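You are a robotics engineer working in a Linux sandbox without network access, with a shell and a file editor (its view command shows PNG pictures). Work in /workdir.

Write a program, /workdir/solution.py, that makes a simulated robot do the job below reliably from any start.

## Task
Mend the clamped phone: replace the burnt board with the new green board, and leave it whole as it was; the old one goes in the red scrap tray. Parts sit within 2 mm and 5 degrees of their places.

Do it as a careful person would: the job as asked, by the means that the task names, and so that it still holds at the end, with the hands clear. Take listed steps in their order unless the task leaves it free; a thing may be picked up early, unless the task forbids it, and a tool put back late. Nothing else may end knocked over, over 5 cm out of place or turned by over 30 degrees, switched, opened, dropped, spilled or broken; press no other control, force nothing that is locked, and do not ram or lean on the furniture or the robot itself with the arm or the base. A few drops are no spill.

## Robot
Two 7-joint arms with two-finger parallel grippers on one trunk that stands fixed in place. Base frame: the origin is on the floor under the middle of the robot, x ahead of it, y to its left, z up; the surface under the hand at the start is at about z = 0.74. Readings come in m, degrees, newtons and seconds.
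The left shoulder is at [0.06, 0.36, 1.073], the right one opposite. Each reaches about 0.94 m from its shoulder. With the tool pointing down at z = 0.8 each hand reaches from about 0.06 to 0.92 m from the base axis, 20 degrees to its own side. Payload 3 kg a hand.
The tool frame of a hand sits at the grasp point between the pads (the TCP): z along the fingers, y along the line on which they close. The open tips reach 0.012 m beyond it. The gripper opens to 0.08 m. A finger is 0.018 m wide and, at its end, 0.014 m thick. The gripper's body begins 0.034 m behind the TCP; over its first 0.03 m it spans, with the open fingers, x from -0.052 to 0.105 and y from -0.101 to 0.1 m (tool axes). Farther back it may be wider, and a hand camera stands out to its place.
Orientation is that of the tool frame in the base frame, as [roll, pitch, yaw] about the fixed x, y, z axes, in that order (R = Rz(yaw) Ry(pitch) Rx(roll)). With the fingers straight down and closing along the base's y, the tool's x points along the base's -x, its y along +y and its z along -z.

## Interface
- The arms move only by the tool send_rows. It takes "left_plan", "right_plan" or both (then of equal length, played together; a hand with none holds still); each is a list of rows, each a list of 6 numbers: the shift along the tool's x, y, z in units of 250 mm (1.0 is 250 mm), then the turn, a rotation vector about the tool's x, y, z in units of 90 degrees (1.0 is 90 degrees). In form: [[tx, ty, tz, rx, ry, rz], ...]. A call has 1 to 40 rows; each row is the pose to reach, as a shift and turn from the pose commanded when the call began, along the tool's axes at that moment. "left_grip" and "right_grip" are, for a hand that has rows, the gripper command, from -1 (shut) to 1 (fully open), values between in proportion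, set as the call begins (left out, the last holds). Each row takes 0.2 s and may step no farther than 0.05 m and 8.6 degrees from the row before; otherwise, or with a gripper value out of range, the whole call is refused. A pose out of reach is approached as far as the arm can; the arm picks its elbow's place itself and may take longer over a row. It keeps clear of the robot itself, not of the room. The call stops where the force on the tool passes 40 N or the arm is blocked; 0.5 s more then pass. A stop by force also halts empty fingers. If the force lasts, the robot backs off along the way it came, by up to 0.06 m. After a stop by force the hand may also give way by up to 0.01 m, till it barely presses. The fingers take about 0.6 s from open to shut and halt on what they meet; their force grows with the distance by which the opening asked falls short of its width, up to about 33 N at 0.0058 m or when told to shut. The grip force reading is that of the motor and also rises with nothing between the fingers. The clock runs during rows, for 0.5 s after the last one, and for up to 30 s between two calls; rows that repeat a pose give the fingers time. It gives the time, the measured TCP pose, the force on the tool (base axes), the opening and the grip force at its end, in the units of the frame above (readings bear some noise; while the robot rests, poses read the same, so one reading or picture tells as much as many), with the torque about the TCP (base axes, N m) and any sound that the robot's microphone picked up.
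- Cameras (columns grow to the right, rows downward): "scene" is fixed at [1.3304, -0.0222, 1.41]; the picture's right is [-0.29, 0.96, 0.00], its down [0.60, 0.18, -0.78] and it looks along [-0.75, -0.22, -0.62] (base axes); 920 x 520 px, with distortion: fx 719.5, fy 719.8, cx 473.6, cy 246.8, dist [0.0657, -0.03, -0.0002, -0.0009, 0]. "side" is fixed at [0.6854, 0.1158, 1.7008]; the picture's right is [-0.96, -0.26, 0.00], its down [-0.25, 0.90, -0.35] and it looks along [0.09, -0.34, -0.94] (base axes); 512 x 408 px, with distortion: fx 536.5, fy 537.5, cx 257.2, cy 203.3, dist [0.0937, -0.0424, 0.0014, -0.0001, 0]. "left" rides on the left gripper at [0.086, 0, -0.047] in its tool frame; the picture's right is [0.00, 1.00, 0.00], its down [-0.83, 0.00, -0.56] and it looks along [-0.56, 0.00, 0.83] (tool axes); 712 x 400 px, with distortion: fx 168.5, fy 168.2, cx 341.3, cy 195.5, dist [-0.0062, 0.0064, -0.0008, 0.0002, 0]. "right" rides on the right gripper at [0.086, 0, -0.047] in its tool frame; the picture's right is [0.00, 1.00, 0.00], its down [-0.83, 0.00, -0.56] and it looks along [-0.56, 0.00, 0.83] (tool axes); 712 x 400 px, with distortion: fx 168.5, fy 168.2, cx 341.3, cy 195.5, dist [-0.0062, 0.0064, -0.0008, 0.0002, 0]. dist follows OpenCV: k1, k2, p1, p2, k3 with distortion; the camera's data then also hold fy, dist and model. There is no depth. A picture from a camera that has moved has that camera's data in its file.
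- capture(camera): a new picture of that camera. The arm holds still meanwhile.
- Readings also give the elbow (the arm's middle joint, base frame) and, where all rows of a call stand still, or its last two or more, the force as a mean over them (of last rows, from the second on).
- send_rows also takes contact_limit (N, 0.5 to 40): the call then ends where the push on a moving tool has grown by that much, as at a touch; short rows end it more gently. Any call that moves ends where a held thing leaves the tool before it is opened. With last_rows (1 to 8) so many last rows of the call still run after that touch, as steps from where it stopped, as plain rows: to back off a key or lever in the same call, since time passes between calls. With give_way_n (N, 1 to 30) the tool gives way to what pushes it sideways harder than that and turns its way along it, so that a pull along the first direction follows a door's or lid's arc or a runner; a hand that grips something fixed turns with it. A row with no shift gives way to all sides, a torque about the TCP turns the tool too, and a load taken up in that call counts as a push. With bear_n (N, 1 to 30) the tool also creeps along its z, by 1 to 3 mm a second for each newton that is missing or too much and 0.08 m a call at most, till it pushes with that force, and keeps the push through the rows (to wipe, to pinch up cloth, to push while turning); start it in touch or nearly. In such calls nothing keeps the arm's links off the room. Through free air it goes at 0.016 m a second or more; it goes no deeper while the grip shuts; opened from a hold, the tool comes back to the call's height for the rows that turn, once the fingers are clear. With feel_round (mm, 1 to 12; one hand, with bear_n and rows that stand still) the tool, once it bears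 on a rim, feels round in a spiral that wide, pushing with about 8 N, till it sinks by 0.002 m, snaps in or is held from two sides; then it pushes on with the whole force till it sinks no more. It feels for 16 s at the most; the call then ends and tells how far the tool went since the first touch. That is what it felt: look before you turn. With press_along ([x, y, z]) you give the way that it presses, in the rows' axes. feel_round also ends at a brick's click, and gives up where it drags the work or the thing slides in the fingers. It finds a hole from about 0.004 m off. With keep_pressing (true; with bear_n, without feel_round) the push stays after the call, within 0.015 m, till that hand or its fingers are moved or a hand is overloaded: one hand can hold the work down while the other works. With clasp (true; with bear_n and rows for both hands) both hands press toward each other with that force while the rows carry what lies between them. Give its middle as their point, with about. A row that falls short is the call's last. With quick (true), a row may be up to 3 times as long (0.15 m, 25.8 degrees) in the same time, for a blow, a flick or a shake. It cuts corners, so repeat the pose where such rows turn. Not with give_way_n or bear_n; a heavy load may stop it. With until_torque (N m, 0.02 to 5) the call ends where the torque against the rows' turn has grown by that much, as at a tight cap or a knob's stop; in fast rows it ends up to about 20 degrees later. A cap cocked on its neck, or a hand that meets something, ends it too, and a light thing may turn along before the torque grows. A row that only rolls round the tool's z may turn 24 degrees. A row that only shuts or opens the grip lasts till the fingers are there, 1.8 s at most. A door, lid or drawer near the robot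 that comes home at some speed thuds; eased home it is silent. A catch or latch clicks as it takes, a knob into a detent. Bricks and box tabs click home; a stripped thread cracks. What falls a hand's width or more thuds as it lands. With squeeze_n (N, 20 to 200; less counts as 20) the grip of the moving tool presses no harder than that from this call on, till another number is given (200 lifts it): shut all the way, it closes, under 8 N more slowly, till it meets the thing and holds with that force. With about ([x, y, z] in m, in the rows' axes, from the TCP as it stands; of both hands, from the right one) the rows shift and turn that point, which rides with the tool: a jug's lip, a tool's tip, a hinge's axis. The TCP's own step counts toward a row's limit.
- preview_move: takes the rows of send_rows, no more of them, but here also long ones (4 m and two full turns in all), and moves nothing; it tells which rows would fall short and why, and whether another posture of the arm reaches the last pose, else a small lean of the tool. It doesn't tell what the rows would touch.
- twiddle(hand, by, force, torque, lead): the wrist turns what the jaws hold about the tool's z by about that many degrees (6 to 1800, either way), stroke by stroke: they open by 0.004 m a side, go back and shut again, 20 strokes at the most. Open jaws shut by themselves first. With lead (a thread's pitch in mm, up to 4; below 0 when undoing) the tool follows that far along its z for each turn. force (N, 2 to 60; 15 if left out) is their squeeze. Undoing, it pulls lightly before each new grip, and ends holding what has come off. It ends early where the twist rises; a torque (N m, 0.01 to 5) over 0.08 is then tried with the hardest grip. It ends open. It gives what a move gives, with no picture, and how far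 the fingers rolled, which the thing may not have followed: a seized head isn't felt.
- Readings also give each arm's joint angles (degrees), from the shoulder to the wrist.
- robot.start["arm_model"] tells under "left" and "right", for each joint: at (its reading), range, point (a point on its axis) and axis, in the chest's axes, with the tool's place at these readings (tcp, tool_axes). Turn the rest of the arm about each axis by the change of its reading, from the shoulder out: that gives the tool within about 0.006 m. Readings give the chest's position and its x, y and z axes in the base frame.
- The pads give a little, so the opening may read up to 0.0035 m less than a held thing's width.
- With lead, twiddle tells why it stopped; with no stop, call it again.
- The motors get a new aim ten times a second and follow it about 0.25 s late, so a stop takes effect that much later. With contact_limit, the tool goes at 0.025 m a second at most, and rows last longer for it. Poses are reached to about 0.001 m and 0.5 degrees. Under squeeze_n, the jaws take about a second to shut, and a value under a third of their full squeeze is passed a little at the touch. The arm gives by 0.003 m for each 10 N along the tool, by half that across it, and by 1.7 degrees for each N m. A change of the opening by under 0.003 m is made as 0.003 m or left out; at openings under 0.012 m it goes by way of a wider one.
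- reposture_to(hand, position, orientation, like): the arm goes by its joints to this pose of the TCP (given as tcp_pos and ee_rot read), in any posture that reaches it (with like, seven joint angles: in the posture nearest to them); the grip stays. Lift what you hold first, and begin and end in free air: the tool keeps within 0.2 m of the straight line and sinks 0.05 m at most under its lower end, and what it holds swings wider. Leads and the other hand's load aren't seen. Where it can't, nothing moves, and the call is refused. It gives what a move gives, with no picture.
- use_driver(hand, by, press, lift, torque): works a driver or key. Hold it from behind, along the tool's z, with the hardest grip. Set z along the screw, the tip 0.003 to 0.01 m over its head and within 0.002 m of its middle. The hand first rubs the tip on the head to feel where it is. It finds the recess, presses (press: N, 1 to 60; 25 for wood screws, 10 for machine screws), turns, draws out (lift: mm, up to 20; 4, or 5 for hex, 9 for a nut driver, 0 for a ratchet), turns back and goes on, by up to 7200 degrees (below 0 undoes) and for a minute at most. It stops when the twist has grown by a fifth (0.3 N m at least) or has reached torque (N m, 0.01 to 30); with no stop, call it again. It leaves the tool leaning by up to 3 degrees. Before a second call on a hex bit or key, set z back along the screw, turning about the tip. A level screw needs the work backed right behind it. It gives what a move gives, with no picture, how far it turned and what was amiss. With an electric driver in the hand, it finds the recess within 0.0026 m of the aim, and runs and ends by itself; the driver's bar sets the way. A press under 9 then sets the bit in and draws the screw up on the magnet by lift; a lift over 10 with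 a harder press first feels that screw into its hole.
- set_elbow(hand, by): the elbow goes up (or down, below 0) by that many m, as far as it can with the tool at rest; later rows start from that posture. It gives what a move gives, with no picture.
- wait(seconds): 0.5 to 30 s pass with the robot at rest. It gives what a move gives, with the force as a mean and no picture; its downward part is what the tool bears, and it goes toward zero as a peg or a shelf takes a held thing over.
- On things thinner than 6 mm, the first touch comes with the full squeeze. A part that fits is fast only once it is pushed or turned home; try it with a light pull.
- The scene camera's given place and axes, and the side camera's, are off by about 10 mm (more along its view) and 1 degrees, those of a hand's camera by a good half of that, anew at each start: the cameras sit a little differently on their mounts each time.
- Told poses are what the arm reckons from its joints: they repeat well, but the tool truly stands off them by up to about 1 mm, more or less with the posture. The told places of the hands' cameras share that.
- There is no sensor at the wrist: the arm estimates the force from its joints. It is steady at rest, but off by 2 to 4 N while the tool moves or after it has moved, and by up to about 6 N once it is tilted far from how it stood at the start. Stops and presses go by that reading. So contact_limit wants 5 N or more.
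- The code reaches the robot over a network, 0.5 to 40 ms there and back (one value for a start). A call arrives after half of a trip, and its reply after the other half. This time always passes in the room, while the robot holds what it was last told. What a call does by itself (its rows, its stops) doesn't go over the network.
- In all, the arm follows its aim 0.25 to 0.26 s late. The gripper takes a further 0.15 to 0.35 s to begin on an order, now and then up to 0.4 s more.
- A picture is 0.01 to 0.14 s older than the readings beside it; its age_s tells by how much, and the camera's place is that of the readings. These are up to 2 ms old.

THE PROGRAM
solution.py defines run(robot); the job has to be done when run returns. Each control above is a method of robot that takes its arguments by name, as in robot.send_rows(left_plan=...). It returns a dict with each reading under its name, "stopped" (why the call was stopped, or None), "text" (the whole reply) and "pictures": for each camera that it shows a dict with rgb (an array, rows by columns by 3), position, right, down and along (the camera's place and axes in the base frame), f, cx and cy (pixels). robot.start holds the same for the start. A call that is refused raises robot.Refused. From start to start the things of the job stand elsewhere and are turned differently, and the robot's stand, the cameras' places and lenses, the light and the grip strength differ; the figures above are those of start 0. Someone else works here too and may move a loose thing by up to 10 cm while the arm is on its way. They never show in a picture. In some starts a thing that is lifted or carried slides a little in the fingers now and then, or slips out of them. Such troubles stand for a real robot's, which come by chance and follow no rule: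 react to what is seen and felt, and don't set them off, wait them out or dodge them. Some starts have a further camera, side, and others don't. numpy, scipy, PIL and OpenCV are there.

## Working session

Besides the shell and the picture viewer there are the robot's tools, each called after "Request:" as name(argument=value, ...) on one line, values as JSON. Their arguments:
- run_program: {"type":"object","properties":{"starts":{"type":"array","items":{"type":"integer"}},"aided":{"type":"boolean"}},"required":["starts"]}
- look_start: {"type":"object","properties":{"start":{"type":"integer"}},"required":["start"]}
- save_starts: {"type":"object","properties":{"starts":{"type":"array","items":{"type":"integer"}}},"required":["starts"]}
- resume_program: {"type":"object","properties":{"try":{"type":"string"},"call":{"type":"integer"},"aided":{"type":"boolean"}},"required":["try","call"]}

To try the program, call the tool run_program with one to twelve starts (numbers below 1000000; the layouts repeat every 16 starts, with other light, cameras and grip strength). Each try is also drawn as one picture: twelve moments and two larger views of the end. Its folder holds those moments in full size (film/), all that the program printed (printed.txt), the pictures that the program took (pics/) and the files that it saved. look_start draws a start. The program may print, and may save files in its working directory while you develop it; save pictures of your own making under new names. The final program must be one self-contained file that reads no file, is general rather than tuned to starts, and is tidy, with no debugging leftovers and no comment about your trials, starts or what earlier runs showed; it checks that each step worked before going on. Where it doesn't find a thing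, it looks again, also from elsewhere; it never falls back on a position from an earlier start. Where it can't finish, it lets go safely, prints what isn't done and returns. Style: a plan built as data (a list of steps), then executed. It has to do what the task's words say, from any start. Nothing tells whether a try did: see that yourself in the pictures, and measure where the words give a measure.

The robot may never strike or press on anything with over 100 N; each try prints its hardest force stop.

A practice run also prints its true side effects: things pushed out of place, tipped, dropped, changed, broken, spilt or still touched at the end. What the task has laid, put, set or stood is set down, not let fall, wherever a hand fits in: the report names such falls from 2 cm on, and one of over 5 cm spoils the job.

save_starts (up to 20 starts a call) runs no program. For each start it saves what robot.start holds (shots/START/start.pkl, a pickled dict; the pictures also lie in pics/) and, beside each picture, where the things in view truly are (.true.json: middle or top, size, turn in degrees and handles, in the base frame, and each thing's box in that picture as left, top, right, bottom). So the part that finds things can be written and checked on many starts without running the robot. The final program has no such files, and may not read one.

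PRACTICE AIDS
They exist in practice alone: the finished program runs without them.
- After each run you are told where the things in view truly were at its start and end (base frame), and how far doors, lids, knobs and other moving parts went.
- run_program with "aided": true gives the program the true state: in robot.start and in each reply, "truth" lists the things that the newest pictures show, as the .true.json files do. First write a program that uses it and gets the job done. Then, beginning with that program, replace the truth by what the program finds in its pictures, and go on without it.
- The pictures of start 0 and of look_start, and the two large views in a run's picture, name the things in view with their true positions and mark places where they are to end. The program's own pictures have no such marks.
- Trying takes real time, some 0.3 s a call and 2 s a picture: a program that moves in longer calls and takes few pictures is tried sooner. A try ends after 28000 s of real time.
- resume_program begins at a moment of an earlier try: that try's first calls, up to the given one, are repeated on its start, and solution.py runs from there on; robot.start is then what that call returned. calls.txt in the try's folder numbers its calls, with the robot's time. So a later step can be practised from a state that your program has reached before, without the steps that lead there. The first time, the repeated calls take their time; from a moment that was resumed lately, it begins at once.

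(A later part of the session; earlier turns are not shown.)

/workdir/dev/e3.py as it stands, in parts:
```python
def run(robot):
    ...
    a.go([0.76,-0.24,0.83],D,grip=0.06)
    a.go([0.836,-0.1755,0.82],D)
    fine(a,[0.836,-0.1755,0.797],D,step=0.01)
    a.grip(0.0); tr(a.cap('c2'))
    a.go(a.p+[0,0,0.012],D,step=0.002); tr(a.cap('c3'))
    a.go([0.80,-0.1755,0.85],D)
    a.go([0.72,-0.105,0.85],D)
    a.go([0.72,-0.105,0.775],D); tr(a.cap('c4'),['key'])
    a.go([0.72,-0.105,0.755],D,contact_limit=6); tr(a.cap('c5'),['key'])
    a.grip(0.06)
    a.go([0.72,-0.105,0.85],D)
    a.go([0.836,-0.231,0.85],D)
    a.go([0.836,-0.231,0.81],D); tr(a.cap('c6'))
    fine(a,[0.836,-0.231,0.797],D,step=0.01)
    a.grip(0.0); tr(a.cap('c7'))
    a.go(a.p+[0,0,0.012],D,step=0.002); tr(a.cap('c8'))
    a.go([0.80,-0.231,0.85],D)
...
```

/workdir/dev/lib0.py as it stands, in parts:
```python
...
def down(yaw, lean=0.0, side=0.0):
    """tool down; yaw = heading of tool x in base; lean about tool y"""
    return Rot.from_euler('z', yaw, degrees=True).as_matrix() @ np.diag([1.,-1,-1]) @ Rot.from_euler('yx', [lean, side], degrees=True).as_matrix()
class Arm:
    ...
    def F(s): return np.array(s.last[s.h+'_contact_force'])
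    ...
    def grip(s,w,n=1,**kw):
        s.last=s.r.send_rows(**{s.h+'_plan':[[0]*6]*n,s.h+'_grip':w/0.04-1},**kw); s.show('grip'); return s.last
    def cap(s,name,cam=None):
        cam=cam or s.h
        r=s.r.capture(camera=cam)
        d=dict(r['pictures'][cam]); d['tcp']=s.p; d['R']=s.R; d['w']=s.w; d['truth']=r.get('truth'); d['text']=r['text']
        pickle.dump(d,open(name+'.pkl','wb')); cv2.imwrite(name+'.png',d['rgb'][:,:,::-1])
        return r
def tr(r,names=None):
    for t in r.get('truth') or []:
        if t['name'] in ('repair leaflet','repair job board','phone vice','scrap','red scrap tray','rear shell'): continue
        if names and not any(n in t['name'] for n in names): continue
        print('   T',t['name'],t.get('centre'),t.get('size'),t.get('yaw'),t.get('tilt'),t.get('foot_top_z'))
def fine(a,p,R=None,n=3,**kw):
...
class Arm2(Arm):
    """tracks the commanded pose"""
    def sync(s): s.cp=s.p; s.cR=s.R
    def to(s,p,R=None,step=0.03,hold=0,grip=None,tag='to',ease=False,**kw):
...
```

```bash
cd /workdir; cat runs/005_start0/printed.txt | cut -c1-110 | head -28
```

```text
to 3.2 [ 0.7   -0.203  0.92 ] e [-0.3  0.1 -0.1] [-0.3  0.  -0.2] F [-2.0, 0.5, -0.6] w 0.08  
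to 4.9 [ 0.836 -0.203  0.85 ] e [ 0.2 -0.3  0.6] [-0.2  0.   0. ] F [-1.6, 2.2, -0.6] w 0.08  
same 5.6 [ 0.836 -0.203  0.85 ] e [ 0.1 -0.7 -0.3] [-0.1  0.   0. ] F [-1.8, 1.0, -0.9] w 0.08  
same 6.3 [ 0.836 -0.203  0.85 ] e [ 0.1 -0.6 -0.2] [-0.1  0.   0. ] F [-2.0, 1.1, -0.7] w 0.08  
same 7.0 [ 0.836 -0.203  0.85 ] e [ 0.1 -0.6 -0.2] [-0.1  0.   0. ] F [-1.8, 0.9, -0.6] w 0.08  
wait 8.5 [ 0.836 -0.203  0.85 ] e [ 0.1 -0.6 -0.2] [-0.1  0.   0. ] F [-2.1, 1.0, -0.7] w 0.08  
wait 10.0 [ 0.836 -0.203  0.85 ] e [ 0.1 -0.6 -0.2] [-0.1  0.   0. ] F [-1.9, 0.9, -0.8] w 0.08  
dn 10.8 [ 0.836 -0.203  0.83 ] e [-0.1 -0.7  0.1] [-0.1  0.   0. ] F [-2.4, -0.3, -1.6] w 0.08  
up 11.7 [ 0.836 -0.203  0.85 ] e [-0.5 -0.6 -0.1] [-0.1  0.   0. ] F [-1.3, 1.2, -0.3] w 0.08  
dn 12.4 [ 0.836 -0.203  0.83 ] e [ 0.2 -0.4  0.1] [-0.1 -0.1  0. ] F [-1.6, 0.0, -0.4] w 0.08  
up 13.1 [ 0.836 -0.203  0.85 ] e [-0.5 -0.8 -1.4] [-0.1  0.1 -0. ] F [-2.1, 0.3, -1.6] w 0.08  
dn 14.0 [ 0.836 -0.203  0.83 ] e [ 0.3 -0.6  0.3] [-0.1  0.   0. ] F [-2.1, 0.6, -1.6] w 0.08  
up 14.8 [ 0.836 -0.203  0.85 ] e [ 0.  -0.7 -0.2] [-0.1  0.   0. ] F [-2.4, -0.5, -1.2] w 0.08  
dn-h 16.1 [ 0.836 -0.203  0.83 ] e [ 0.2 -0.5  0.1] [-0.1  0.   0. ] F [-1.3, 0.2, -1.4] w 0.08  
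up-h 17.4 [ 0.836 -0.203  0.85 ] e [ 0.2 -0.9 -0.3] [-0.1  0.   0. ] F [-2.0, 0.1, -1.0] w 0.08  
dn-h 18.8 [ 0.836 -0.203  0.83 ] e [ 0.5 -0.9  0. ] [-0.1  0.   0. ] F [-2.0, -0.4, 0.0] w 0.08  
up-h 20.1 [ 0.836 -0.203  0.85 ] e [ 0.3 -0.1 -0.3] [-0.1  0.   0. ] F [-0.6, -0.2, -1.5] w 0.08  
dn-h 21.4 [ 0.836 -0.203  0.83 ] e [ 0.  -0.4 -0.2] [-0.1  0.   0. ] F [-1.8, -0.4, -0.1] w 0.08  
up-h 22.7 [ 0.836 -0.203  0.85 ] e [ 0.  -0.6  0.2] [-0.1  0.   0. ] F [-2.1, 0.5, -0.6] w 0.08  
dn-s 25.4 [ 0.836 -0.203  0.83 ] e [ 0.1 -0.6 -0.6] [-0.1  0.   0. ] F [0.0, 0.7, 0.5] w 0.08  
up-s 28.1 [ 0.836 -0.203  0.85 ] e [ 0.3 -0.6  0.2] [-0.1 -0.1  0. ] F [-1.1, 0.3, -0.3] w 0.08  
dn-s 30.8 [ 0.836 -0.203  0.83 ] e [ 0.2 -0.4 -0.2] [-0.1  0.   0. ] F [-1.8, 0.9, 0.3] w 0.08  
up-s 33.5 [ 0.836 -0.203  0.85 ] e [ 0.5 -1.  -0.2] [-0.1  0.   0. ] F [-1.9, 0.6, -2.3] w 0.08  
dn-s 36.2 [ 0.836 -0.203  0.83 ] e [ 0.4 -0.7 -0.5] [-0.1  0.   0. ] F [-1.9, 0.1, -0.2] w 0.08  
up-s 38.9 [ 0.836 -0.203  0.85 ] e [ 0.2 -0.7  0. ] [-0.1  0.   0. ] F [-3.6, -0.3, -2.0] w 0.08  
dn-e 41.6 [ 0.836 -0.203  0.83 ] e [ 0.  -0.5 -0.1] [-0.1  0.   0. ] F [-2.7, 0.4, -1.7] w 0.08  
up-e 44.3 [ 0.836 -0.203  0.85 ] e [ 0.3 -0.4 -0.4] [-0.1  0.   0. ] F [-2.4, -0.1, -1.5] w 0.08  
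dn-e 47.0 [ 0.836 -0.203  0.83 ] e [ 0.3  0.  -0.2] [-0.1  0.   0. ] F [-1.2, 0.5, -0.1] w 0.08  
```

```bash
cd /workdir; tail -1 runs/004_start0/calls.txt; cat > dev/e5.py <<'E'
def run(robot):
    a=Arm2(robot); D=down(90); a.last=robot.wait(seconds=0.5); a.sync()
    a.to([0.714,-0.203,0.83],D,grip=0.058)
    a.to([0.714,-0.203,0.78],D); a.cap('e0')
    a.to([0.714,-0.203,0.7675],D,step=0.005)
    a.grip(0); tr(a.cap('e1'),['new'])
    a.to([0.714,-0.203,0.83],D); a.cap('e2')
    a.to([0.836,-0.203,0.83],D)
    a.to([0.836,-0.203,0.806],D); tr(a.cap('e3'),['new'])
    for k,(dx,dy) in enumerate([(0,0),(1,0),(0,1),(-1,0),(0,-1),(1.6,0),(0,1.6),(-1.6,0),(0,-1.6),(0,2.4),(0,0)]):
        print('offset',dx,dy)
        c=np.array([0.836+dx/1000,-0.203+dy/1000,0])
        a.to(c+[0,0,0.804],D,tag=' pre')
        a.to(c+[0,0,0.7975],D,step=0.002,tag=' mid',hold=2)
        a.to(c+[0,0,0.7925],D,step=0.002,tag=' end',hold=2)
        if k in (0,9,10): tr(a.cap(f'f{k}'),['new'])
        if k<10: a.to(c+[0,0,0.804],D,tag=' up')
    a.grip(0.058)
    a.to([0.836,-0.203,0.82],D); tr(a.cap('e4'),['new'])
E
cat dev/lib0.py dev/e5.py > solution.py
```

```text
107 101.5 s send_rows
```

Request:
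resume_program(try="004_start0", call=107, aided=true)

```text
start 0: the program ran to its end; ended at 165 s after 61 calls; force stops 0; side effects: none; picture: runs/006_start0/film.png
truly, at the start (base frame, m): new green board middle [0.714, -0.203, 0.758], turned 180.0 degrees; small screen middle [0.836, -0.231, 0.787], turned -180.0 degrees; keypad middle [0.836, -0.176, 0.789], turned 180.0 degrees; rear shell middle [0.836, -0.203, 0.781], turned -180.0 degrees; front cover middle [0.836, -0.203, 0.785], turned -180.0 degrees; scrap top [0.631, -0.203, 0.752], turned 180.0 degrees; red scrap tray middle [0.631, -0.203, 0.757], turned 180.0 degrees; repair leaflet middle [0.825, -0.48, 0.873], turned -179.0 degrees
truly, at the end (base frame, m): new green board middle [0.836, -0.203, 0.784], turned -180.0 degrees; small screen middle [0.72, -0.309, 0.75], turned -180.0 degrees; keypad middle [0.719, -0.106, 0.751], turned -180.0 degrees; rear shell middle [0.836, -0.203, 0.781], turned -180.0 degrees; front cover middle [0.52, -0.203, 0.747], turned -180.0 degrees; burnt board middle [0.631, -0.203, 0.754], turned -180.0 degrees; scrap top [0.631, -0.203, 0.752], turned -180.0 degrees; phone vice middle [0.836, -0.203, 0.762], turned -180.0 degrees; repair job board middle [0.836, -0.213, 0.748], turned 180.0 degrees; red scrap tray middle [0.631, -0.203, 0.757], turned -180.0 degrees; repair leaflet middle [0.825, -0.48, 0.873], turned -179.0 degrees
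0.7, -1.5] w 0.0428  
offset 0 1.6
 pre 139.7 [ 0.836  -0.2014  0.804 ] e [ 0.  -0.1 -0.9] [-0.1 -0.   0. ] F [-2.7, 0.9, -2.0] w 0.0428  
 mid 141.4 [ 0.836  -0.2014  0.7975] e [ 0.4 -0.3  1. ] [-0.1 -0.   0. ] F [-2.0, -0.1, -0.4] w 0.0428  
 end 142.9 [ 0.836  -0.2014  0.7925] e [ 0.3 -1.   1. ] [-0.2 -0.   0. ] F [-2.1, -1.4, 1.1] w 0.0428  
 up 143.8 [ 0.836  -0.2014  0.804 ] e [-0.1  0.1  0. ] [-0.1 -0.   0. ] F [-1.9, 0.4, -1.4] w 0.0428  
offset -1.6 0
 pre 144.5 [ 0.8344 -0.203   0.804 ] e [ 0.5 -0.6 -0.7] [-0.1 -0.   0. ] F [-1.4, 0.0, -1.3] w 0.0428  
 mid 146.2 [ 0.8344 -0.203   0.7975] e [ 0.9 -0.4  0.5] [-0.1 -0.   0.1] F [-1.2, 0.1, -0.3] w 0.0428  
 end 147.7 [ 0.8344 -0.203   0.7925] e [ 1.3 -0.4  1.9] [-0.1 -0.2  0. ] F [2.3, 0.4, 2.0] w 0.0428  
 up 149.2 [ 0.8344 -0.203   0.804 ] e [ 0.7 -0.6  0.5] [-0.1 -0.   0. ] F [-2.5, -0.2, -1.3] w 0.0428  
offset 0 -1.6
 pre 149.9 [ 0.836  -0.2046  0.804 ] e [ 0.9 -0.5  0.5] [-0.1 -0.   0. ] F [-1.9, -0.4, -1.6] w 0.0428  
 mid 151.6 [ 0.836  -0.2046  0.7975] e [ 0.9 -0.3  1.8] [-0.3 -0.   0. ] F [-1.6, -0.1, 1.9] w 0.0428  
 end 153.1 [ 0.836  -0.2046  0.7925] e [ 1.2 -0.3  5.4] [-0.3 -0.1  0. ] F [-4.3, -0.7, 8.0] w 0.0428  
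 up 153.8 [ 0.836  -0.2046  0.804 ] e [ 0.2 -0.5  0.2] [-0. -0.  0.] F [-0.9, 0.7, -2.2] w 0.0428  
offset 0 2.4
 pre 154.5 [ 0.836  -0.2006  0.804 ] e [ 1.1 -0.3  0.6] [-0.1 -0.   0. ] F [-1.6, -0.1, -1.9] w 0.0428  
 mid 156.2 [ 0.836  -0.2006  0.7975] e [ 0.8 -0.3  0.6] [-0.1 -0.   0. ] F [-1.7, 0.7, -0.9] w 0.0428  
 end 157.7 [ 0.836  -0.2006  0.7925] e [ 1.6 -0.2  5.6] [-0.2 -0.1  0. ] F [-4.2, 0.2, 6.8] w 0.0428  
   T new green board [0.837, -0.201, 0.789] [0.044, 0.11, 0.003] -180.0 0 [0.787, 0.79]
 up 158.4 [ 0.836  -0.2006  0.804 ] e [1.  0.4 0.7] [-0.1  0.   0. ] F [-1.6, 1.2, -1.8] w 0.0428  
offset 0 0
 pre 159.3 [ 0.836 -0.203  0.804] e [0.6 0.3 0.3] [-0.1  0.   0. ] F [-2.1, 1.1, -0.7] w 0.0428  
 mid 161.0 [ 0.836  -0.203   0.7975] e [0.7 0.1 1. ] [-0.1  0.   0. ] F [-2.5, -0.1, -1.5] w 0.0428  
 end 162.5 [ 0.836  -0.203   0.7925] e [0.8 0.1 4.7] [-0.1 -0.1  0. ] F [-6.2, -0.7, 5.3] w 0.0428  
   T new green board [0.837, -0.203, 0.788] [0.044, 0.11, 0.003] -180.0 0 [0.786, 0.79]
grip 163.9 [0.8367, -0.2029, 0.7971] [-180.0, 0.1, 90.0] F [-2.2, 0.1, -1.2] w 0.0578 0.1  
to 164.6 [ 0.836 -0.203  0.82 ] e [ 1.  -0.1 -0.1] [-0.1  0.   0. ] F [-1.4, -0.2, -0.8] w 0.0578  
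   T new green board [0.836, -0.203, 0.784] [0.044, 0.11, 0.003] -180.0 0 [0.782, 0.785]
```

```bash
cd /workdir; cat runs/006_start0/printed.txt | grep -v ' up ' | cut -c1-120 | head -48
```

```text
to 103.5 [ 0.714 -0.203  0.83 ] e [-0.1 -0.4 -0.2] [-0.1 -0.1  0. ] F [-1.4, 0.1, -0.9] w 0.0572  
to 104.3 [ 0.714 -0.203  0.78 ] e [ 0.5 -0.2  0. ] [-0. -0.  0.] F [-3.0, 0.9, 0.3] w 0.0572  
to 105.5 [ 0.714  -0.203   0.7675] e [0.4 0.  0. ] [-0. -0.  0.] F [-2.4, 0.1, 0.7] w 0.0572  
grip 107.2 [0.7144, -0.203, 0.7674] [180.0, 0.0, 90.0] F [-2.7, -0.1, 0.9] w 0.0428 33.2  
   T new green board [0.714, -0.203, 0.758] [0.044, 0.11, 0.003] 180.0 0 [0.756, 0.759]
to 108.3 [ 0.714 -0.203  0.83 ] e [ 0.2 -0.7 -0.1] [-0.1 -0.   0. ] F [-1.2, 0.6, -1.2] w 0.0428  
to 109.8 [ 0.836 -0.203  0.83 ] e [ 0.2 -0.1 -0.1] [-0.1 -0.   0. ] F [-1.3, 0.9, -0.2] w 0.0428  
to 110.7 [ 0.836 -0.203  0.806] e [0.2 0.2 0.1] [-0.1 -0.   0. ] F [-0.9, -0.1, -0.9] w 0.0428  
   T new green board [0.836, -0.203, 0.796] [0.044, 0.11, 0.003] 180.0 0 [0.795, 0.798]
offset 0 0
 pre 111.4 [ 0.836 -0.203  0.804] e [ 0.1  0.  -0.2] [-0.1 -0.   0. ] F [-1.1, 0.6, -1.0] w 0.0428  
 mid 113.1 [ 0.836  -0.203   0.7975] e [-0.1 -0.3 -0.2] [-0.1 -0.   0. ] F [-1.3, 0.3, -1.2] w 0.0428  
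 end 114.7 [ 0.836  -0.203   0.7925] e [0.3 0.1 1.3] [-0.1 -0.   0. ] F [-1.1, 0.3, 1.0] w 0.0428  
   T new green board [0.836, -0.203, 0.784] [0.044, 0.11, 0.003] -180.0 0 [0.782, 0.786]
offset 1 0
 pre 116.2 [ 0.837 -0.203  0.804] e [ 0.1 -0.2 -0.3] [-0.1 -0.   0. ] F [-1.9, 0.4, -1.7] w 0.0428  
 mid 118.0 [ 0.837  -0.203   0.7975] e [ 0.1 -0.1  0.7] [-0.1 -0.   0. ] F [-2.6, -0.1, 0.6] w 0.0428  
 end 119.5 [ 0.837  -0.203   0.7925] e [ 0.  -0.1  5.5] [-0.1  0.1 -0. ] F [-5.5, -0.7, 7.8] w 0.0428  
offset 0 1
 pre 120.9 [ 0.836 -0.202  0.804] e [ 0.5 -0.1 -0.5] [-0.1 -0.   0. ] F [-1.9, -0.1, -1.0] w 0.0428  
 mid 122.6 [ 0.836  -0.202   0.7975] e [ 0.6 -0.3  0.1] [-0.1 -0.   0. ] F [-2.2, -0.6, 0.2] w 0.0428  
 end 124.1 [ 0.836  -0.202   0.7925] e [ 0.7 -0.4  5. ] [-0.1  0.1 -0. ] F [-5.5, -1.3, 7.8] w 0.0428  
offset -1 0
 pre 125.5 [ 0.835 -0.203  0.804] e [0.4 0.6 0. ] [-0.1 -0.   0. ] F [-1.9, 0.0, -0.6] w 0.0428  
 mid 127.2 [ 0.835  -0.203   0.7975] e [0.6 0.  0. ] [-0.1 -0.   0. ] F [-2.5, 0.6, -0.3] w 0.0428  
 end 128.7 [ 0.835  -0.203   0.7925] e [ 0.7 -0.1  1.1] [-0.1 -0.   0. ] F [-3.2, 0.6, 2.9] w 0.0428  
offset 0 -1
 pre 130.3 [ 0.836 -0.204  0.804] e [ 0.4 -0.2 -0.3] [-0.1 -0.   0. ] F [-2.7, 0.3, -0.3] w 0.0428  
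 mid 132.0 [ 0.836  -0.204   0.7975] e [0.1 0.2 0.3] [-0.1 -0.   0. ] F [-3.0, 1.3, 0.9] w 0.0428  
 end 133.5 [ 0.836  -0.204   0.7925] e [0.5 0.5 1.3] [-0.1 -0.   0. ] F [-5.1, 2.1, 1.3] w 0.0428  
offset 1.6 0
 pre 135.1 [ 0.8376 -0.203   0.804 ] e [ 0.5 -0.1 -0.4] [-0.1 -0.   0. ] F [-1.5, -0.3, -1.8] w 0.0428  
 mid 136.8 [ 0.8376 -0.203   0.7975] e [0.3 0.  0.8] [-0.1 -0.   0. ] F [-1.8, 0.6, 0.7] w 0.0428  
 end 138.3 [ 0.8376 -0.203   0.7925] e [0.8 0.1 5.8] [-0.1 -0.   0.1] F [-5.0, -0.3, 8.4] w 0.0428  
offset 0 1.6
 pre 139.7 [ 0.836  -0.2014  0.804 ] e [ 0.  -0.1 -0.9] [-0.1 -0.   0. ] F [-2.7, 0.9, -2.0] w 0.0428  
 mid 141.4 [ 0.836  -0.2014  0.7975] e [ 0.4 -0.3  1. ] [-0.1 -0.   0. ] F [-2.0, -0.1, -0.4] w 0.0428  
 end 142.9 [ 0.836  -0.2014  0.7925] e [ 0.3 -1.   1. ] [-0.2 -0.   0. ] F [-2.1, -1.4, 1.1] w 0.0428  
offset -1.6 0
 pre 144.5 [ 0.8344 -0.203   0.804 ] e [ 0.5 -0.6 -0.7] [-0.1 -0.   0. ] F [-1.4, 0.0, -1.3] w 0.0428  
 mid 146.2 [ 0.8344 -0.203   0.7975] e [ 0.9 -0.4  0.5] [-0.1 -0.   0.1] F [-1.2, 0.1, -0.3] w 0.0428  
 end 147.7 [ 0.8344 -0.203   0.7925] e [ 1.3 -0.4  1.9] [-0.1 -0.2  0. ] F [2.3, 0.4, 2.0] w 0.0428  
offset 0 -1.6
 pre 149.9 [ 0.836  -0.2046  0.804 ] e [ 0.9 -0.5  0.5] [-0.1 -0.   0. ] F [-1.9, -0.4, -1.6] w 0.0428  
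 mid 151.6 [ 0.836  -0.2046  0.7975] e [ 0.9 -0.3  1.8] [-0.3 -0.   0. ] F [-1.6, -0.1, 1.9] w 0.0428  
 end 153.1 [ 0.836  -0.2046  0.7925] e [ 1.2 -0.3  5.4] [-0.3 -0.1  0. ] F [-4.3, -0.7, 8.0] w 0.0428  
offset 0 2.4
 pre 154.5 [ 0.836  -0.2006  0.804 ] e [ 1.1 -0.3  0.6] [-0.1 -0.   0. ] F [-1.6, -0.1, -1.9] w 0.0428  
```

```bash
cd /workdir; cat > dev/e6.py <<'E'
def run(robot):
    a=Arm2(robot); a.sync(); T={}; cnt=[0]
    a.err=lambda tag: None; a.show=lambda tag='': None
    def look(tag):
        cnt[0]+=1
        r=a.cap(f'g{cnt[0]:02d}_{tag}')
        for t in r['truth']:
            if 'centre' in t: T[t['name']]=t
        return r
    def to(p,R=None,**kw):
        r=a.to(p,R,**kw)
        if r['stopped'] and 'contact_limit' not in kw: print('   STOP',r['time'],r['stopped'],a.p,a.w)
        if r.get('heard'): print('   heard',r['time'],r['heard'])
        if not r['stopped'] and np.linalg.norm(a.p-a.cp)<0.002 and not kw.get('hold'): a.cp=a.cp+0.3*(a.p-a.cp)
        return r
    def rel(n):
        t=T[n]; return np.round((np.array(t['centre'])-a.p)*1000,0), t['yaw'], t['tilt'], a.w
    def Rof(n):
        y=(T[n]['yaw']-90+180)%360-180
        return down(y)
    def pick(n,dz,w):
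        for k in range(4):
            c=np.array(T[n]['centre']); R=Rof(n)
            to([c[0],c[1],max(0.825,0)],R,grip=w+0.014); look('over')
            if np.linalg.norm(np.array(T[n]['centre'])-c)>0.002: print('   MOVED',n,c,T[n]); continue
            z=T[n]['foot_top_z'][0]+dz
            to([c[0],c[1],z+0.012],R); look('near')
            if np.linalg.norm(np.array(T[n]['centre'])-c)>0.002: print('   MOVED2',n,c,T[n]); continue
            to([c[0],c[1],z],R,step=0.004,contact_limit=8)
            a.grip(0); g=a.w
            to(a.cp+[0,0,0.012],step=0.003); to([c[0],c[1],0.825]); look('held')
            print('pick',n,a.last['time'],g,rel(n))
            if a.w>w-0.004: return True
    def put(n,c,zfoot,w,phone=False):
        to([c[0],c[1],0.825],down(90)); look('carried'); print('  carried',a.last['time'],rel(n))
        if a.w<w-0.004: print('   LOST',T[n]); return False
        off=np.array(T[n]['centre'])-a.p; dz=a.p[2]-T[n]['foot_top_z'][0]
        off=np.where(abs(off)<0.0012,0,off)
        p=np.array([c[0]-off[0],c[1]-off[1],zfoot+dz])
        to(p+[0,0,0.012]); look('pre'); print('  pre',a.last['time'],rel(n))
        if a.w<w-0.004: print('   LOST',T[n]); return False
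        if phone:
            to(p+[0,0,-0.002],step=0.002,hold=2); print('  down',np.round((a.p-p)*1000,1),a.F)
            if a.p[2]-p[2]>0.0012 and n!='front cover':
                rows=[[float(0.0015*k/16*math.cos(k*math.pi/4)/0.25),float(0.0015*k/16*math.sin(k*math.pi/4)/0.25),0,0,0,0] for k in range(1,17)]+[[0]*6]*2
                a.last=robot.send_rows(right_plan=rows); print('  wiggled',np.round((a.p-p)*1000,1),a.F)
            if n=='front cover':
                for k in range(10):
                    r=to(a.cp+[0,0,-0.002],hold=2); print('  press',np.round((a.p-p)*1000,1),a.F)
                    if r.get('heard') or a.F[2]>28: break
            to([a.p[0],a.p[1],a.p[2]],hold=1)
        else: to(p+[0,0,-0.002],contact_limit=6)
        a.grip(w+0.012); to([p[0],p[1],0.825]); look('left'); print('  left',T[n]['centre'],T[n]['yaw'],T[n]['tilt'])
        return True
    def move(n,dz,w,c,zf,phone=False):
        for k in range(3):
            if pick(n,dz,w) and put(n,c() if callable(c) else c,zf,w,phone): return
    to([0.70,-0.203,0.92],down(90)); look('far')
    to([0.836,-0.25,0.84],down(90)); look('phone')
    to([0.836,-0.25,0.815],down(90)); look('phone')
    to([0.836,-0.203,0.825],down(90))
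    move('front cover',0.0145,0.052,[0.53,-0.203],0.740)
    move('keypad',0.012,0.046,[0.72,-0.105],0.748)
    move('small screen',0.012,0.046,[0.72,-0.31],0.748)
    move('burnt board',0.012,0.044,lambda: T['red scrap tray']['centre'],0.764)
    move('new green board',0.0115,0.044,[0.836,-0.203],0.782,True)
    move('small screen',0.0122,0.046,[0.836,-0.231],0.785,True)
    move('keypad',0.0122,0.046,[0.836,-0.1755],0.785,True)
    move('front cover',0.0145,0.052,[0.836,-0.203],0.778,True)
    to([0.836,-0.25,0.825],down(90)); look('end')
    to([0.70,-0.203,0.92],down(90))
E
cat dev/lib0.py dev/e6.py > solution.py
```

```text
(no output)
```

Request:
run_program(starts=[1,2,3,4], aided=true)

```text
start 1: the program ran to its end; ended at 146 s after 155 calls; force stops 0; side effects: none; picture: runs/007_start1/film.png
truly, at the start (base frame, m): new green board middle [0.714, -0.203, 0.758], turned 180.0 degrees; small screen middle [0.836, -0.231, 0.787], turned -180.0 degrees; keypad middle [0.836, -0.176, 0.789], turned 180.0 degrees; rear shell middle [0.836, -0.203, 0.781], turned -180.0 degrees; front cover middle [0.836, -0.203, 0.785], turned -180.0 degrees; scrap top [0.631, -0.203, 0.752], turned 180.0 degrees; red scrap tray middle [0.631, -0.203, 0.757], turned 180.0 degrees; repair leaflet middle [0.864, -0.482, 0.873], turned 180.0 degrees
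truly, at the end (base frame, m): new green board middle [0.836, -0.202, 0.784], turned -180.0 degrees; small screen middle [0.836, -0.23, 0.787], turned -180.0 degrees; keypad middle [0.837, -0.175, 0.789], turned -180.0 degrees; rear shell middle [0.836, -0.203, 0.781], turned 180.0 degrees; front cover middle [0.836, -0.203, 0.785], turned -180.0 degrees; burnt board middle [0.63, -0.202, 0.754], turned -180.0 degrees; scrap top [0.624, -0.203, 0.752], turned 180.0 degrees; red scrap tray middle [0.624, -0.203, 0.757], turned 180.0 degrees; phone vice middle [0.836, -0.203, 0.762], turned 180.0 degrees; repair job board middle [0.836, -0.213, 0.748], turned 180.0 degrees; repair leaflet middle [0.864, -0.482, 0.873], turned 180.0 degrees
   heard 13.9 pop
pick front cover 14.7 0.0511 (array([ 1.,  0., -8.]), -180.0, 0, 0.0511)
  carried 17.5 (array([-0.,  0., -8.]), -180.0, 0, 0.0511)
  pre 18.4 (array([ 0.,  1., -8.]), -180.0, 0, 0.0511)
  left [0.53, -0.203, 0.747] -180.0 0
pick keypad 31.5 0.0448 (array([-0.,  2., -9.]), -180.0, 0, 0.0448)
  carried 33.0 (array([ 0.,  2., -9.]), 180.0, 0, 0.0448)
  pre 34.0 (array([ 1.,  1., -9.]), -180.0, 0, 0.0448)
  left [0.721, -0.104, 0.751] -180.0 0
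pick small screen 45.3 0.0448 (array([  0.,   0., -10.]), -180.0, 0, 0.0448)
  carried 47.7 (array([  0.,  -0., -10.]), -180.0, 0, 0.0448)
  pre 49.4 (array([ 0., -0., -9.]), -180.0, 0, 0.0448)
  left [0.72, -0.31, 0.75] -180.0 0
pick burnt board 61.4 0.0429 (array([ 0.,  1., -9.]), -180.0, 0, 0.0429)
  carried 64.1 (array([  0.,   1., -10.]), -180.0, 0, 0.0429)
  pre 65.1 (array([  0.,   0., -10.]), -180.0, 0, 0.0429)
  left [0.63, -0.203, 0.754] -180.0 0
pick new green board 75.8 0.0428 (array([-0., -1., -9.]), -180.0, 0, 0.0428)
  carried 77.4 (array([ 0., -0., -9.]), -180.0, 0, 0.0428)
  pre 78.2 (array([ 0.,  0., -9.]), -180.0, 0, 0.0428)
  down [0.4 0.8 0.5] [-1.9 -0.8  5.8]
  left [0.836, -0.203, 0.784] -180.0 0
pick small screen 91.8 0.0448 (array([  0.,   0., -11.]), -180.0, 0, 0.0448)
  carried 93.3 (array([ -0.,   0., -10.]), -180.0, 0, 0.0448)
  pre 94.1 (array([ -0.,   0., -10.]), -180.0, 0, 0.0448)
  down [ 0.2 -0.2  0.7] [-2.7  0.3  4.5]
  left [0.836, -0.231, 0.787] -180.0 0
pick keypad 107.9 0.0448 (array([ -0.,  -0., -10.]), -180.0, 0, 0.0448)
  carried 109.6 (array([  0.,  -0., -10.]), -180.0, 0, 0.0448)
  pre 110.5 (array([-0.,  0., -9.]), -180.0, 0, 0.0448)
  down [0.7 0.2 2. ] [-5.  -1.5  7.1]
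  wiggled [0.1 0.3 1. ] [-2.8 -0.1  6.3]
  left [0.836, -0.176, 0.789] -180.0 0
pick front cover 129.5 0.0511 (array([-0.,  0., -8.]), 180.0, 0, 0.0511)
  carried 132.3 (array([ 0.,  1., -8.]), -180.0, 0, 0.0511)
  pre 133.2 (array([ 0.,  1., -8.]), -180.0, 0, 0.0511)
  down [0.6 0.3 1. ] [-3.  -1.9  5.2]
  press [0.7 0.5 0.9] [-4.3 -3.4  8.4]
  press [1.  0.5 0.8] [-6.2 -3.9 11.7]
  press [0.9 0.5 0.8] [-5.5 -3.5 14.1]
   heard 140.1 snap
  press [ 0.2  0.  -0.2] [-10.6  -4.8  16.7]
  left [0.836, -0.203, 0.785] -180.0 0

start 2: the program ran to its end; ended at 167 s after 170 calls; force stops 0; side effects: none; picture: runs/007_start2/film.png
truly, at the start (base frame, m): new green board middle [0.714, -0.203, 0.758], turned -180.0 degrees; small screen middle [0.836, -0.231, 0.787], turned -180.0 degrees; keypad middle [0.836, -0.175, 0.789], turned -180.0 degrees; rear shell middle [0.836, -0.203, 0.781], turned -180.0 degrees; front cover middle [0.836, -0.203, 0.785], turned -180.0 degrees; scrap top [0.631, -0.203, 0.752], turned -180.0 degrees; red scrap tray middle [0.631, -0.203, 0.757], turned -180.0 degrees; repair leaflet middle [0.825, -0.477, 0.873], turned -180.0 degrees
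truly, at the end (base frame, m): new green board middle [0.837, -0.203, 0.784], turned -180.0 degrees; small screen middle [0.836, -0.231, 0.787], turned -180.0 degrees; keypad middle [0.836, -0.175, 0.789], turned -180.0 degrees; rear shell middle [0.836, -0.203, 0.781], turned -180.0 degrees; front cover middle [0.836, -0.203, 0.785], turned 180.0 degrees; burnt board middle [0.624, -0.203, 0.754], turned 180.0 degrees; scrap top [0.62, -0.204, 0.752], turned 179.0 degrees; red scrap tray middle [0.62, -0.204, 0.757], turned 179.0 degrees; phone vice middle [0.836, -0.203, 0.762], turned -180.0 degrees; repair job board middle [0.836, -0.213, 0.748], turned -180.0 degrees; repair leaflet middle [0.825, -0.477, 0.873], turned -180.0 degrees
4.4 (array([-1.,  0., -8.]), 180.0, 0, 0.0448)
  pre 35.4 (array([-0., -0., -8.]), 180.0, 0, 0.0448)
  left [0.72, -0.105, 0.751] 180.0 0
pick small screen 47.1 0.0448 (array([ 0.,  0., -9.]), 180.0, 0, 0.0448)
  carried 48.7 (array([-1.,  0., -9.]), 180.0, 0, 0.0448)
  pre 49.7 (array([ -1.,   0., -10.]), 180.0, 0, 0.0448)
  left [0.72, -0.31, 0.75] 180.0 0
pick burnt board 61.4 0.0428 (array([ -0.,   0., -10.]), 180.0, 0, 0.0428)
   STOP 63.4 stopped in row 7 (right hand): the held thing left the tool; the commanded pose is now the measured one [ 0.6305 -0.2029  0.8253] 0.0328
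  carried 63.4 (array([ 13.,   1., -71.]), 180.0, 0, 0.0328)
   LOST {'name': 'burnt board', 'centre': [0.643, -0.202, 0.754], 'size': [0.044, 0.11, 0.003], 'yaw': 180.0, 'tilt': 0, 'foot_top_z': [0.752, 0.755]}
pick burnt board 75.0 0.0461 (array([ -2.,  -1., -11.]), -180.0, 0, 0.046)
  carried 75.8 (array([ -1.,   0., -11.]), -180.0, 0, 0.046)
  pre 76.8 (array([ -2.,  -1., -11.]), -180.0, 0, 0.046)
  left [0.626, -0.203, 0.754] 180.0 0
pick new green board 88.0 0.0428 (array([ -0.,   0., -10.]), -180.0, 0, 0.0428)
  carried 89.6 (array([  0.,  -0., -10.]), -180.0, 0, 0.0428)
  pre 90.4 (array([  0.,  -0., -11.]), -180.0, 0, 0.0428)
  down [0.5 0.  4.5] [-6.  -0.7 12.3]
  wiggled [ 0.2  0.6 -0.1] [-4.4 -1.4  6.9]
  left [0.836, -0.203, 0.784] 180.0 0
pick small screen 108.6 0.0448 (array([ -0.,  -1., -11.]), 180.0, 0, 0.0448)
  carried 110.2 (array([  0.,  -1., -10.]), 180.0, 0, 0.0448)
  pre 111.2 (array([ -0.,  -1., -10.]), 180.0, 0, 0.0448)
  down [0.6 0.6 3. ] [-1.   0.8  8.9]
  wiggled [0.  0.4 0.2] [-2.3  0.1  5.2]
  left [0.836, -0.231, 0.787] 180.0 0
pick keypad 129.6 0.0448 (array([  0.,   1., -10.]), 180.0, 0, 0.0448)
  carried 131.4 (array([  0.,  -0., -10.]), 180.0, 0, 0.0448)
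  pre 132.2 (array([ 1.,  0., -9.]), 180.0, 0, 0.0448)
  down [0.  0.3 0.2] [-2.2 -0.5  4.7]
  left [0.836, -0.175, 0.789] 180.0 0
pick front cover 146.9 0.0512 (array([ 0., -0., -8.]), 180.0, 0, 0.0512)
  carried 149.7 (array([  0.,  -0., -13.]), -180.0, 1, 0.0509)
  pre 150.6 (array([ -1.,  -0., -13.]), -180.0, 1, 0.0509)
  down [0.3 0.2 0.5] [-1.1 -0.3  4.9]
  press [0.4 0.2 0.3] [-2.4 -0.4  8.2]
  press [0.5 0.2 0.2] [-3.6 -0.6 11.5]
  press [0.6 0.3 0.1] [-5.2 -1.2 14.6]
  press [0.6 0.3 0. ] [-4.5 -0.4 17.3]
  press [ 0.7  0.2 -0.1] [-6.2 -0.9 20.2]
  press [ 0.8  0.2 -0.2] [-7.1 -2.3 23.4]
   heard 161.3 snap
  press [ 0.1  0.5 -1. ] [-7.2 -2.1 25.6]
  left [0.836, -0.203, 0.785] 180.0 0

start 3: the program ran to its end; ended at 139 s after 155 calls; force stops 0; side effects: none; picture: runs/007_start3/film.png
truly, at the start (base frame, m): new green board middle [0.714, -0.203, 0.758], turned -180.0 degrees; small screen middle [0.836, -0.231, 0.787], turned -180.0 degrees; keypad middle [0.836, -0.175, 0.789], turned -180.0 degrees; rear shell middle [0.836, -0.203, 0.781], turned -180.0 degrees; front cover middle [0.836, -0.203, 0.785], turned -180.0 degrees; scrap top [0.631, -0.203, 0.752], turned -180.0 degrees; red scrap tray middle [0.631, -0.203, 0.757], turned -180.0 degrees
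truly, at the end (base frame, m): new green board middle [0.837, -0.203, 0.784], turned -180.0 degrees; small screen middle [0.837, -0.23, 0.787], turned -180.0 degrees; keypad middle [0.837, -0.175, 0.789], turned -180.0 degrees; rear shell middle [0.836, -0.203, 0.781], turned -180.0 degrees; front cover middle [0.836, -0.203, 0.785], turned 180.0 degrees; burnt board middle [0.631, -0.203, 0.754], turned -179.0 degrees; scrap top [0.631, -0.203, 0.752], turned 180.0 degrees; red scrap tray middle [0.631, -0.203, 0.757], turned 180.0 degrees; phone vice middle [0.836, -0.203, 0.762], turned -180.0 degrees; repair job board middle [0.836, -0.213, 0.748], turned -180.0 degrees; repair leaflet middle [0.828, -0.484, 0.873], turned -180.0 degrees
   heard 13.2 pop
pick front cover 13.9 0.0511 (array([ 0.,  0., -8.]), -180.0, 0, 0.0511)
  carried 16.7 (array([ 0.,  0., -8.]), -180.0, 0, 0.0511)
  pre 17.6 (array([-0.,  1., -8.]), 180.0, 0, 0.0511)
  left [0.53, -0.202, 0.747] -180.0 0
pick keypad 30.0 0.0449 (array([-0., -0., -9.]), -180.0, 0, 0.0449)
  carried 31.5 (array([-0., -1., -9.]), 180.0, 0, 0.0449)
  pre 32.5 (array([-0., -1., -9.]), -180.0, 0, 0.0449)
  left [0.72, -0.106, 0.751] -180.0 0
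pick small screen 44.1 0.0449 (array([ 0.,  0., -9.]), -180.0, 0, 0.0449)
  carried 45.6 (array([  0.,  -1., -10.]), -180.0, 0, 0.0449)
  pre 46.5 (array([ 0., -0., -9.]), -180.0, 0, 0.0449)
  left [0.72, -0.311, 0.75] -180.0 0
pick burnt board 59.2 0.0429 (array([-0.,  0., -9.]), -180.0, 0, 0.0429)
  carried 61.2 (array([  0.,   1., -10.]), -180.0, 0, 0.0429)
  pre 62.1 (array([  0.,   0., -10.]), -180.0, 0, 0.0429)
  left [0.631, -0.203, 0.754] -179.0 0
pick new green board 72.9 0.0429 (array([-0., -0., -9.]), -180.0, 0, 0.0429)
  carried 74.4 (array([-0.,  0., -9.]), -180.0, 0, 0.0429)
  pre 75.3 (array([ -0.,   0., -10.]), -180.0, 0, 0.0429)
  down [0.3 0.2 0.6] [-1.7  0.2  4.9]
  left [0.836, -0.203, 0.784] -180.0 0
pick small screen 88.6 0.0449 (array([  0.,   0., -10.]), -180.0, 0, 0.0449)
  carried 90.2 (array([  0.,   1., -10.]), -180.0, 0, 0.0449)
  pre 90.9 (array([  0.,   1., -10.]), -180.0, 0, 0.0449)
  down [0.4 0.3 0.4] [-4.7 -0.6  6.3]
  left [0.836, -0.23, 0.787] -180.0 0
pick keypad 104.7 0.0449 (array([ 0.,  1., -9.]), -180.0, 0, 0.0449)
  carried 106.3 (array([ -0.,   0., -10.]), -180.0, 0, 0.0449)
  pre 107.1 (array([-0.,  1., -9.]), -180.0, 0, 0.0449)
  down [0.1 0.4 0.2] [-1.6 -0.3  5.2]
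  left [0.836, -0.175, 0.789] -180.0 0
pick front cover 121.4 0.0511 (array([-0.,  1., -8.]), 180.0, 0, 0.0511)
  carried 124.2 (array([-0.,  0., -8.]), -180.0, 0, 0.0511)
  pre 124.9 (array([-0.,  0., -9.]), -180.0, 0, 0.0511)
  down [0.7 0.3 0.9] [-3.1 -1.   8.2]
  press [0.7 0.2 0.8] [-2.7 -0.6 11. ]
  press [0.9 0.3 0.7] [-4.6 -1.1 14.2]
  press [0.9 0.4 0.7] [-5.8 -1.3 15.8]
  press [1.  0.4 0.7] [-6.9 -1.6 18.8]
   heard 133.0 snap
  press [ 0.5  0.  -0.2] [-11.3  -2.8  21.8]
  left [0.836, -0.203, 0.785] 180.0 0

start 4: the program ran to its end; ended at 148 s after 159 calls; force stops 0; side effects: none; picture: runs/007_start4/film.png
truly, at the start (base frame, m): new green board middle [0.714, -0.203, 0.758], turned -180.0 degrees; small screen middle [0.836, -0.231, 0.787], turned -180.0 degrees; keypad middle [0.836, -0.175, 0.789], turned -180.0 degrees; rear shell middle [0.836, -0.203, 0.781], turned -180.0 degrees; front cover middle [0.836, -0.203, 0.785], turned -180.0 degrees; scrap top [0.618, -0.197, 0.752], turned -170.0 degrees; red scrap tray middle [0.618, -0.197, 0.757], turned -170.0 degrees
truly, at the end (base frame, m): new green board middle [0.836, -0.202, 0.784], turned 180.0 degrees; small screen middle [0.836, -0.23, 0.787], turned 180.0 degrees; keypad middle [0.836, -0.174, 0.789], turned 180.0 degrees; rear shell middle [0.836, -0.202, 0.781], turned 180.0 degrees; front cover middle [0.836, -0.202, 0.785], turned 180.0 degrees; burnt board middle [0.621, -0.198, 0.754], turned -179.0 degrees; scrap top [0.62, -0.197, 0.752], turned -171.0 degrees; red scrap tray middle [0.62, -0.197, 0.757], turned -171.0 degrees; phone vice middle [0.836, -0.202, 0.762], turned 180.0 degrees; repair job board middle [0.836, -0.213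, 0.748], turned -180.0 degrees; repair leaflet middle [0.83, -0.476, 0.873], turned 178.0 degrees
   heard 12.9 pop
pick front cover 13.7 0.0512 (array([-0.,  0., -8.]), 180.0, 0, 0.0512)
  carried 16.4 (array([-1.,  0., -8.]), -180.0, 0, 0.0512)
  pre 17.4 (array([-1.,  1., -7.]), 180.0, 0, 0.0512)
  left [0.53, -0.202, 0.747] -180.0 0
pick keypad 29.7 0.045 (array([-1., -1., -8.]), -180.0, 0, 0.045)
  carried 31.3 (array([-1.,  0., -9.]), 180.0, 0, 0.045)
  pre 32.2 (array([-1.,  0., -8.]), -180.0, 0, 0.045)
  left [0.72, -0.105, 0.751] -180.0 0
pick small screen 43.1 0.045 (array([-1.,  1., -9.]), -180.0, 0, 0.045)
  carried 44.6 (array([-0.,  0., -9.]), -180.0, 0, 0.045)
  pre 45.6 (array([ -0.,   0., -10.]), 180.0, 0, 0.045)
  left [0.72, -0.31, 0.75] -180.0 0
pick burnt board 57.0 0.0428 (array([ -0.,   0., -10.]), 180.0, 0, 0.0428)
  carried 59.2 (array([ -1.,  -0., -10.]), 180.0, 0, 0.0428)
  pre 60.1 (array([ -1.,  -1., -10.]), 180.0, 0, 0.0428)
  left [0.621, -0.198, 0.754] -179.0 0
pick new green board 71.1 0.0428 (array([ -1.,   0., -10.]), -180.0, 0, 0.0428)
  carried 72.9 (array([-0., -0., -9.]), -180.0, 0, 0.0428)
  pre 73.8 (array([ -1.,  -1., -10.]), -180.0, 0, 0.0428)
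  down [-0.1  0.1  4. ] [-6.2 -1.4 10.7]
  wiggled [ 0.1  0.9 -0.5] [-0.9  0.6  3.4]
  left [0.836, -0.203, 0.784] 180.0 0
pick small screen 91.1 0.045 (array([  0.,   1., -10.]), 180.0, 0, 0.045)
  carried 92.7 (array([  0.,  -0., -10.]), -180.0, 0, 0.045)
  pre 93.4 (array([ -0.,   0., -10.]), -180.0, 0, 0.045)
  down [-0.1  0.7  0.8] [-2.1 -0.8  4.4]
  left [0.836, -0.23, 0.787] 180.0 0
pick keypad 106.7 0.045 (array([-0.,  0., -9.]), -180.0, 0, 0.045)
  carried 108.4 (array([-1.,  1., -9.]), 180.0, 0, 0.045)
  pre 109.3 (array([ -0.,   1., -10.]), -180.0, 0, 0.045)
  down [0.4 0.  2.4] [-5.2 -2.1  6.2]
  wiggled [ 0.1  0.2 -0.1] [-1.7 -0.5  3.4]
  left [0.836, -0.175, 0.789] 180.0 0
pick front cover 127.8 0.0512 (array([-1.,  1., -9.]), -180.0, 0, 0.0512)
  carried 130.6 (array([ 0.,  1., -9.]), -180.0, 0, 0.0512)
  pre 131.3 (array([-0.,  1., -8.]), -180.0, 0, 0.0512)
  down [0.3 0.  0.7] [-2.1 -0.2  4.9]
  press [0.6 0.  0.7] [-4.8 -0.8  8.2]
  press [0.6 0.1 0.6] [-5.  -1.9 11.2]
  press [0.8 0.2 0.5] [-6.7 -2.3 14.2]
  press [0.9 0.1 0.5] [-8.4 -2.7 17.3]
  press [1.  0.1 0.5] [-9.3 -3.  20.3]
  press [1.1 0.2 0.4] [-10.3  -3.4  23.3]
   heard 141.7 snap
  press [ 0.6 -0.2 -0.6] [-15.7  -4.8  25.1]
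  left [0.836, -0.202, 0.785] 180.0 0
```

```bash
cd /workdir; cat runs/007_start1/printed.txt | cut -c1-120
```

```text
   heard 13.9 pop
pick front cover 14.7 0.0511 (array([ 1.,  0., -8.]), -180.0, 0, 0.0511)
  carried 17.5 (array([-0.,  0., -8.]), -180.0, 0, 0.0511)
  pre 18.4 (array([ 0.,  1., -8.]), -180.0, 0, 0.0511)
  left [0.53, -0.203, 0.747] -180.0 0
pick keypad 31.5 0.0448 (array([-0.,  2., -9.]), -180.0, 0, 0.0448)
  carried 33.0 (array([ 0.,  2., -9.]), 180.0, 0, 0.0448)
  pre 34.0 (array([ 1.,  1., -9.]), -180.0, 0, 0.0448)
  left [0.721, -0.104, 0.751] -180.0 0
pick small screen 45.3 0.0448 (array([  0.,   0., -10.]), -180.0, 0, 0.0448)
  carried 47.7 (array([  0.,  -0., -10.]), -180.0, 0, 0.0448)
  pre 49.4 (array([ 0., -0., -9.]), -180.0, 0, 0.0448)
  left [0.72, -0.31, 0.75] -180.0 0
pick burnt board 61.4 0.0429 (array([ 0.,  1., -9.]), -180.0, 0, 0.0429)
  carried 64.1 (array([  0.,   1., -10.]), -180.0, 0, 0.0429)
  pre 65.1 (array([  0.,   0., -10.]), -180.0, 0, 0.0429)
  left [0.63, -0.203, 0.754] -180.0 0
pick new green board 75.8 0.0428 (array([-0., -1., -9.]), -180.0, 0, 0.0428)
  carried 77.4 (array([ 0., -0., -9.]), -180.0, 0, 0.0428)
  pre 78.2 (array([ 0.,  0., -9.]), -180.0, 0, 0.0428)
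  down [0.4 0.8 0.5] [-1.9 -0.8  5.8]
  left [0.836, -0.203, 0.784] -180.0 0
pick small screen 91.8 0.0448 (array([  0.,   0., -11.]), -180.0, 0, 0.0448)
  carried 93.3 (array([ -0.,   0., -10.]), -180.0, 0, 0.0448)
  pre 94.1 (array([ -0.,   0., -10.]), -180.0, 0, 0.0448)
  down [ 0.2 -0.2  0.7] [-2.7  0.3  4.5]
  left [0.836, -0.231, 0.787] -180.0 0
pick keypad 107.9 0.0448 (array([ -0.,  -0., -10.]), -180.0, 0, 0.0448)
  carried 109.6 (array([  0.,  -0., -10.]), -180.0, 0, 0.0448)
  pre 110.5 (array([-0.,  0., -9.]), -180.0, 0, 0.0448)
  down [0.7 0.2 2. ] [-5.  -1.5  7.1]
  wiggled [0.1 0.3 1. ] [-2.8 -0.1  6.3]
  left [0.836, -0.176, 0.789] -180.0 0
pick front cover 129.5 0.0511 (array([-0.,  0., -8.]), 180.0, 0, 0.0511)
  carried 132.3 (array([ 0.,  1., -8.]), -180.0, 0, 0.0511)
  pre 133.2 (array([ 0.,  1., -8.]), -180.0, 0, 0.0511)
  down [0.6 0.3 1. ] [-3.  -1.9  5.2]
  press [0.7 0.5 0.9] [-4.3 -3.4  8.4]
  press [1.  0.5 0.8] [-6.2 -3.9 11.7]
  press [0.9 0.5 0.8] [-5.5 -3.5 14.1]
   heard 140.1 snap
  press [ 0.2  0.  -0.2] [-10.6  -4.8  16.7]
  left [0.836, -0.203, 0.785] -180.0 0
```

```bash
cd /workdir; (echo "import builtins
_log=open('log.txt','w')
def print(*a): builtins.print(*a,file=_log,flush=True)"; cat dev/lib0.py dev/e6.py) > solution.py
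```

```text
(no output)
```

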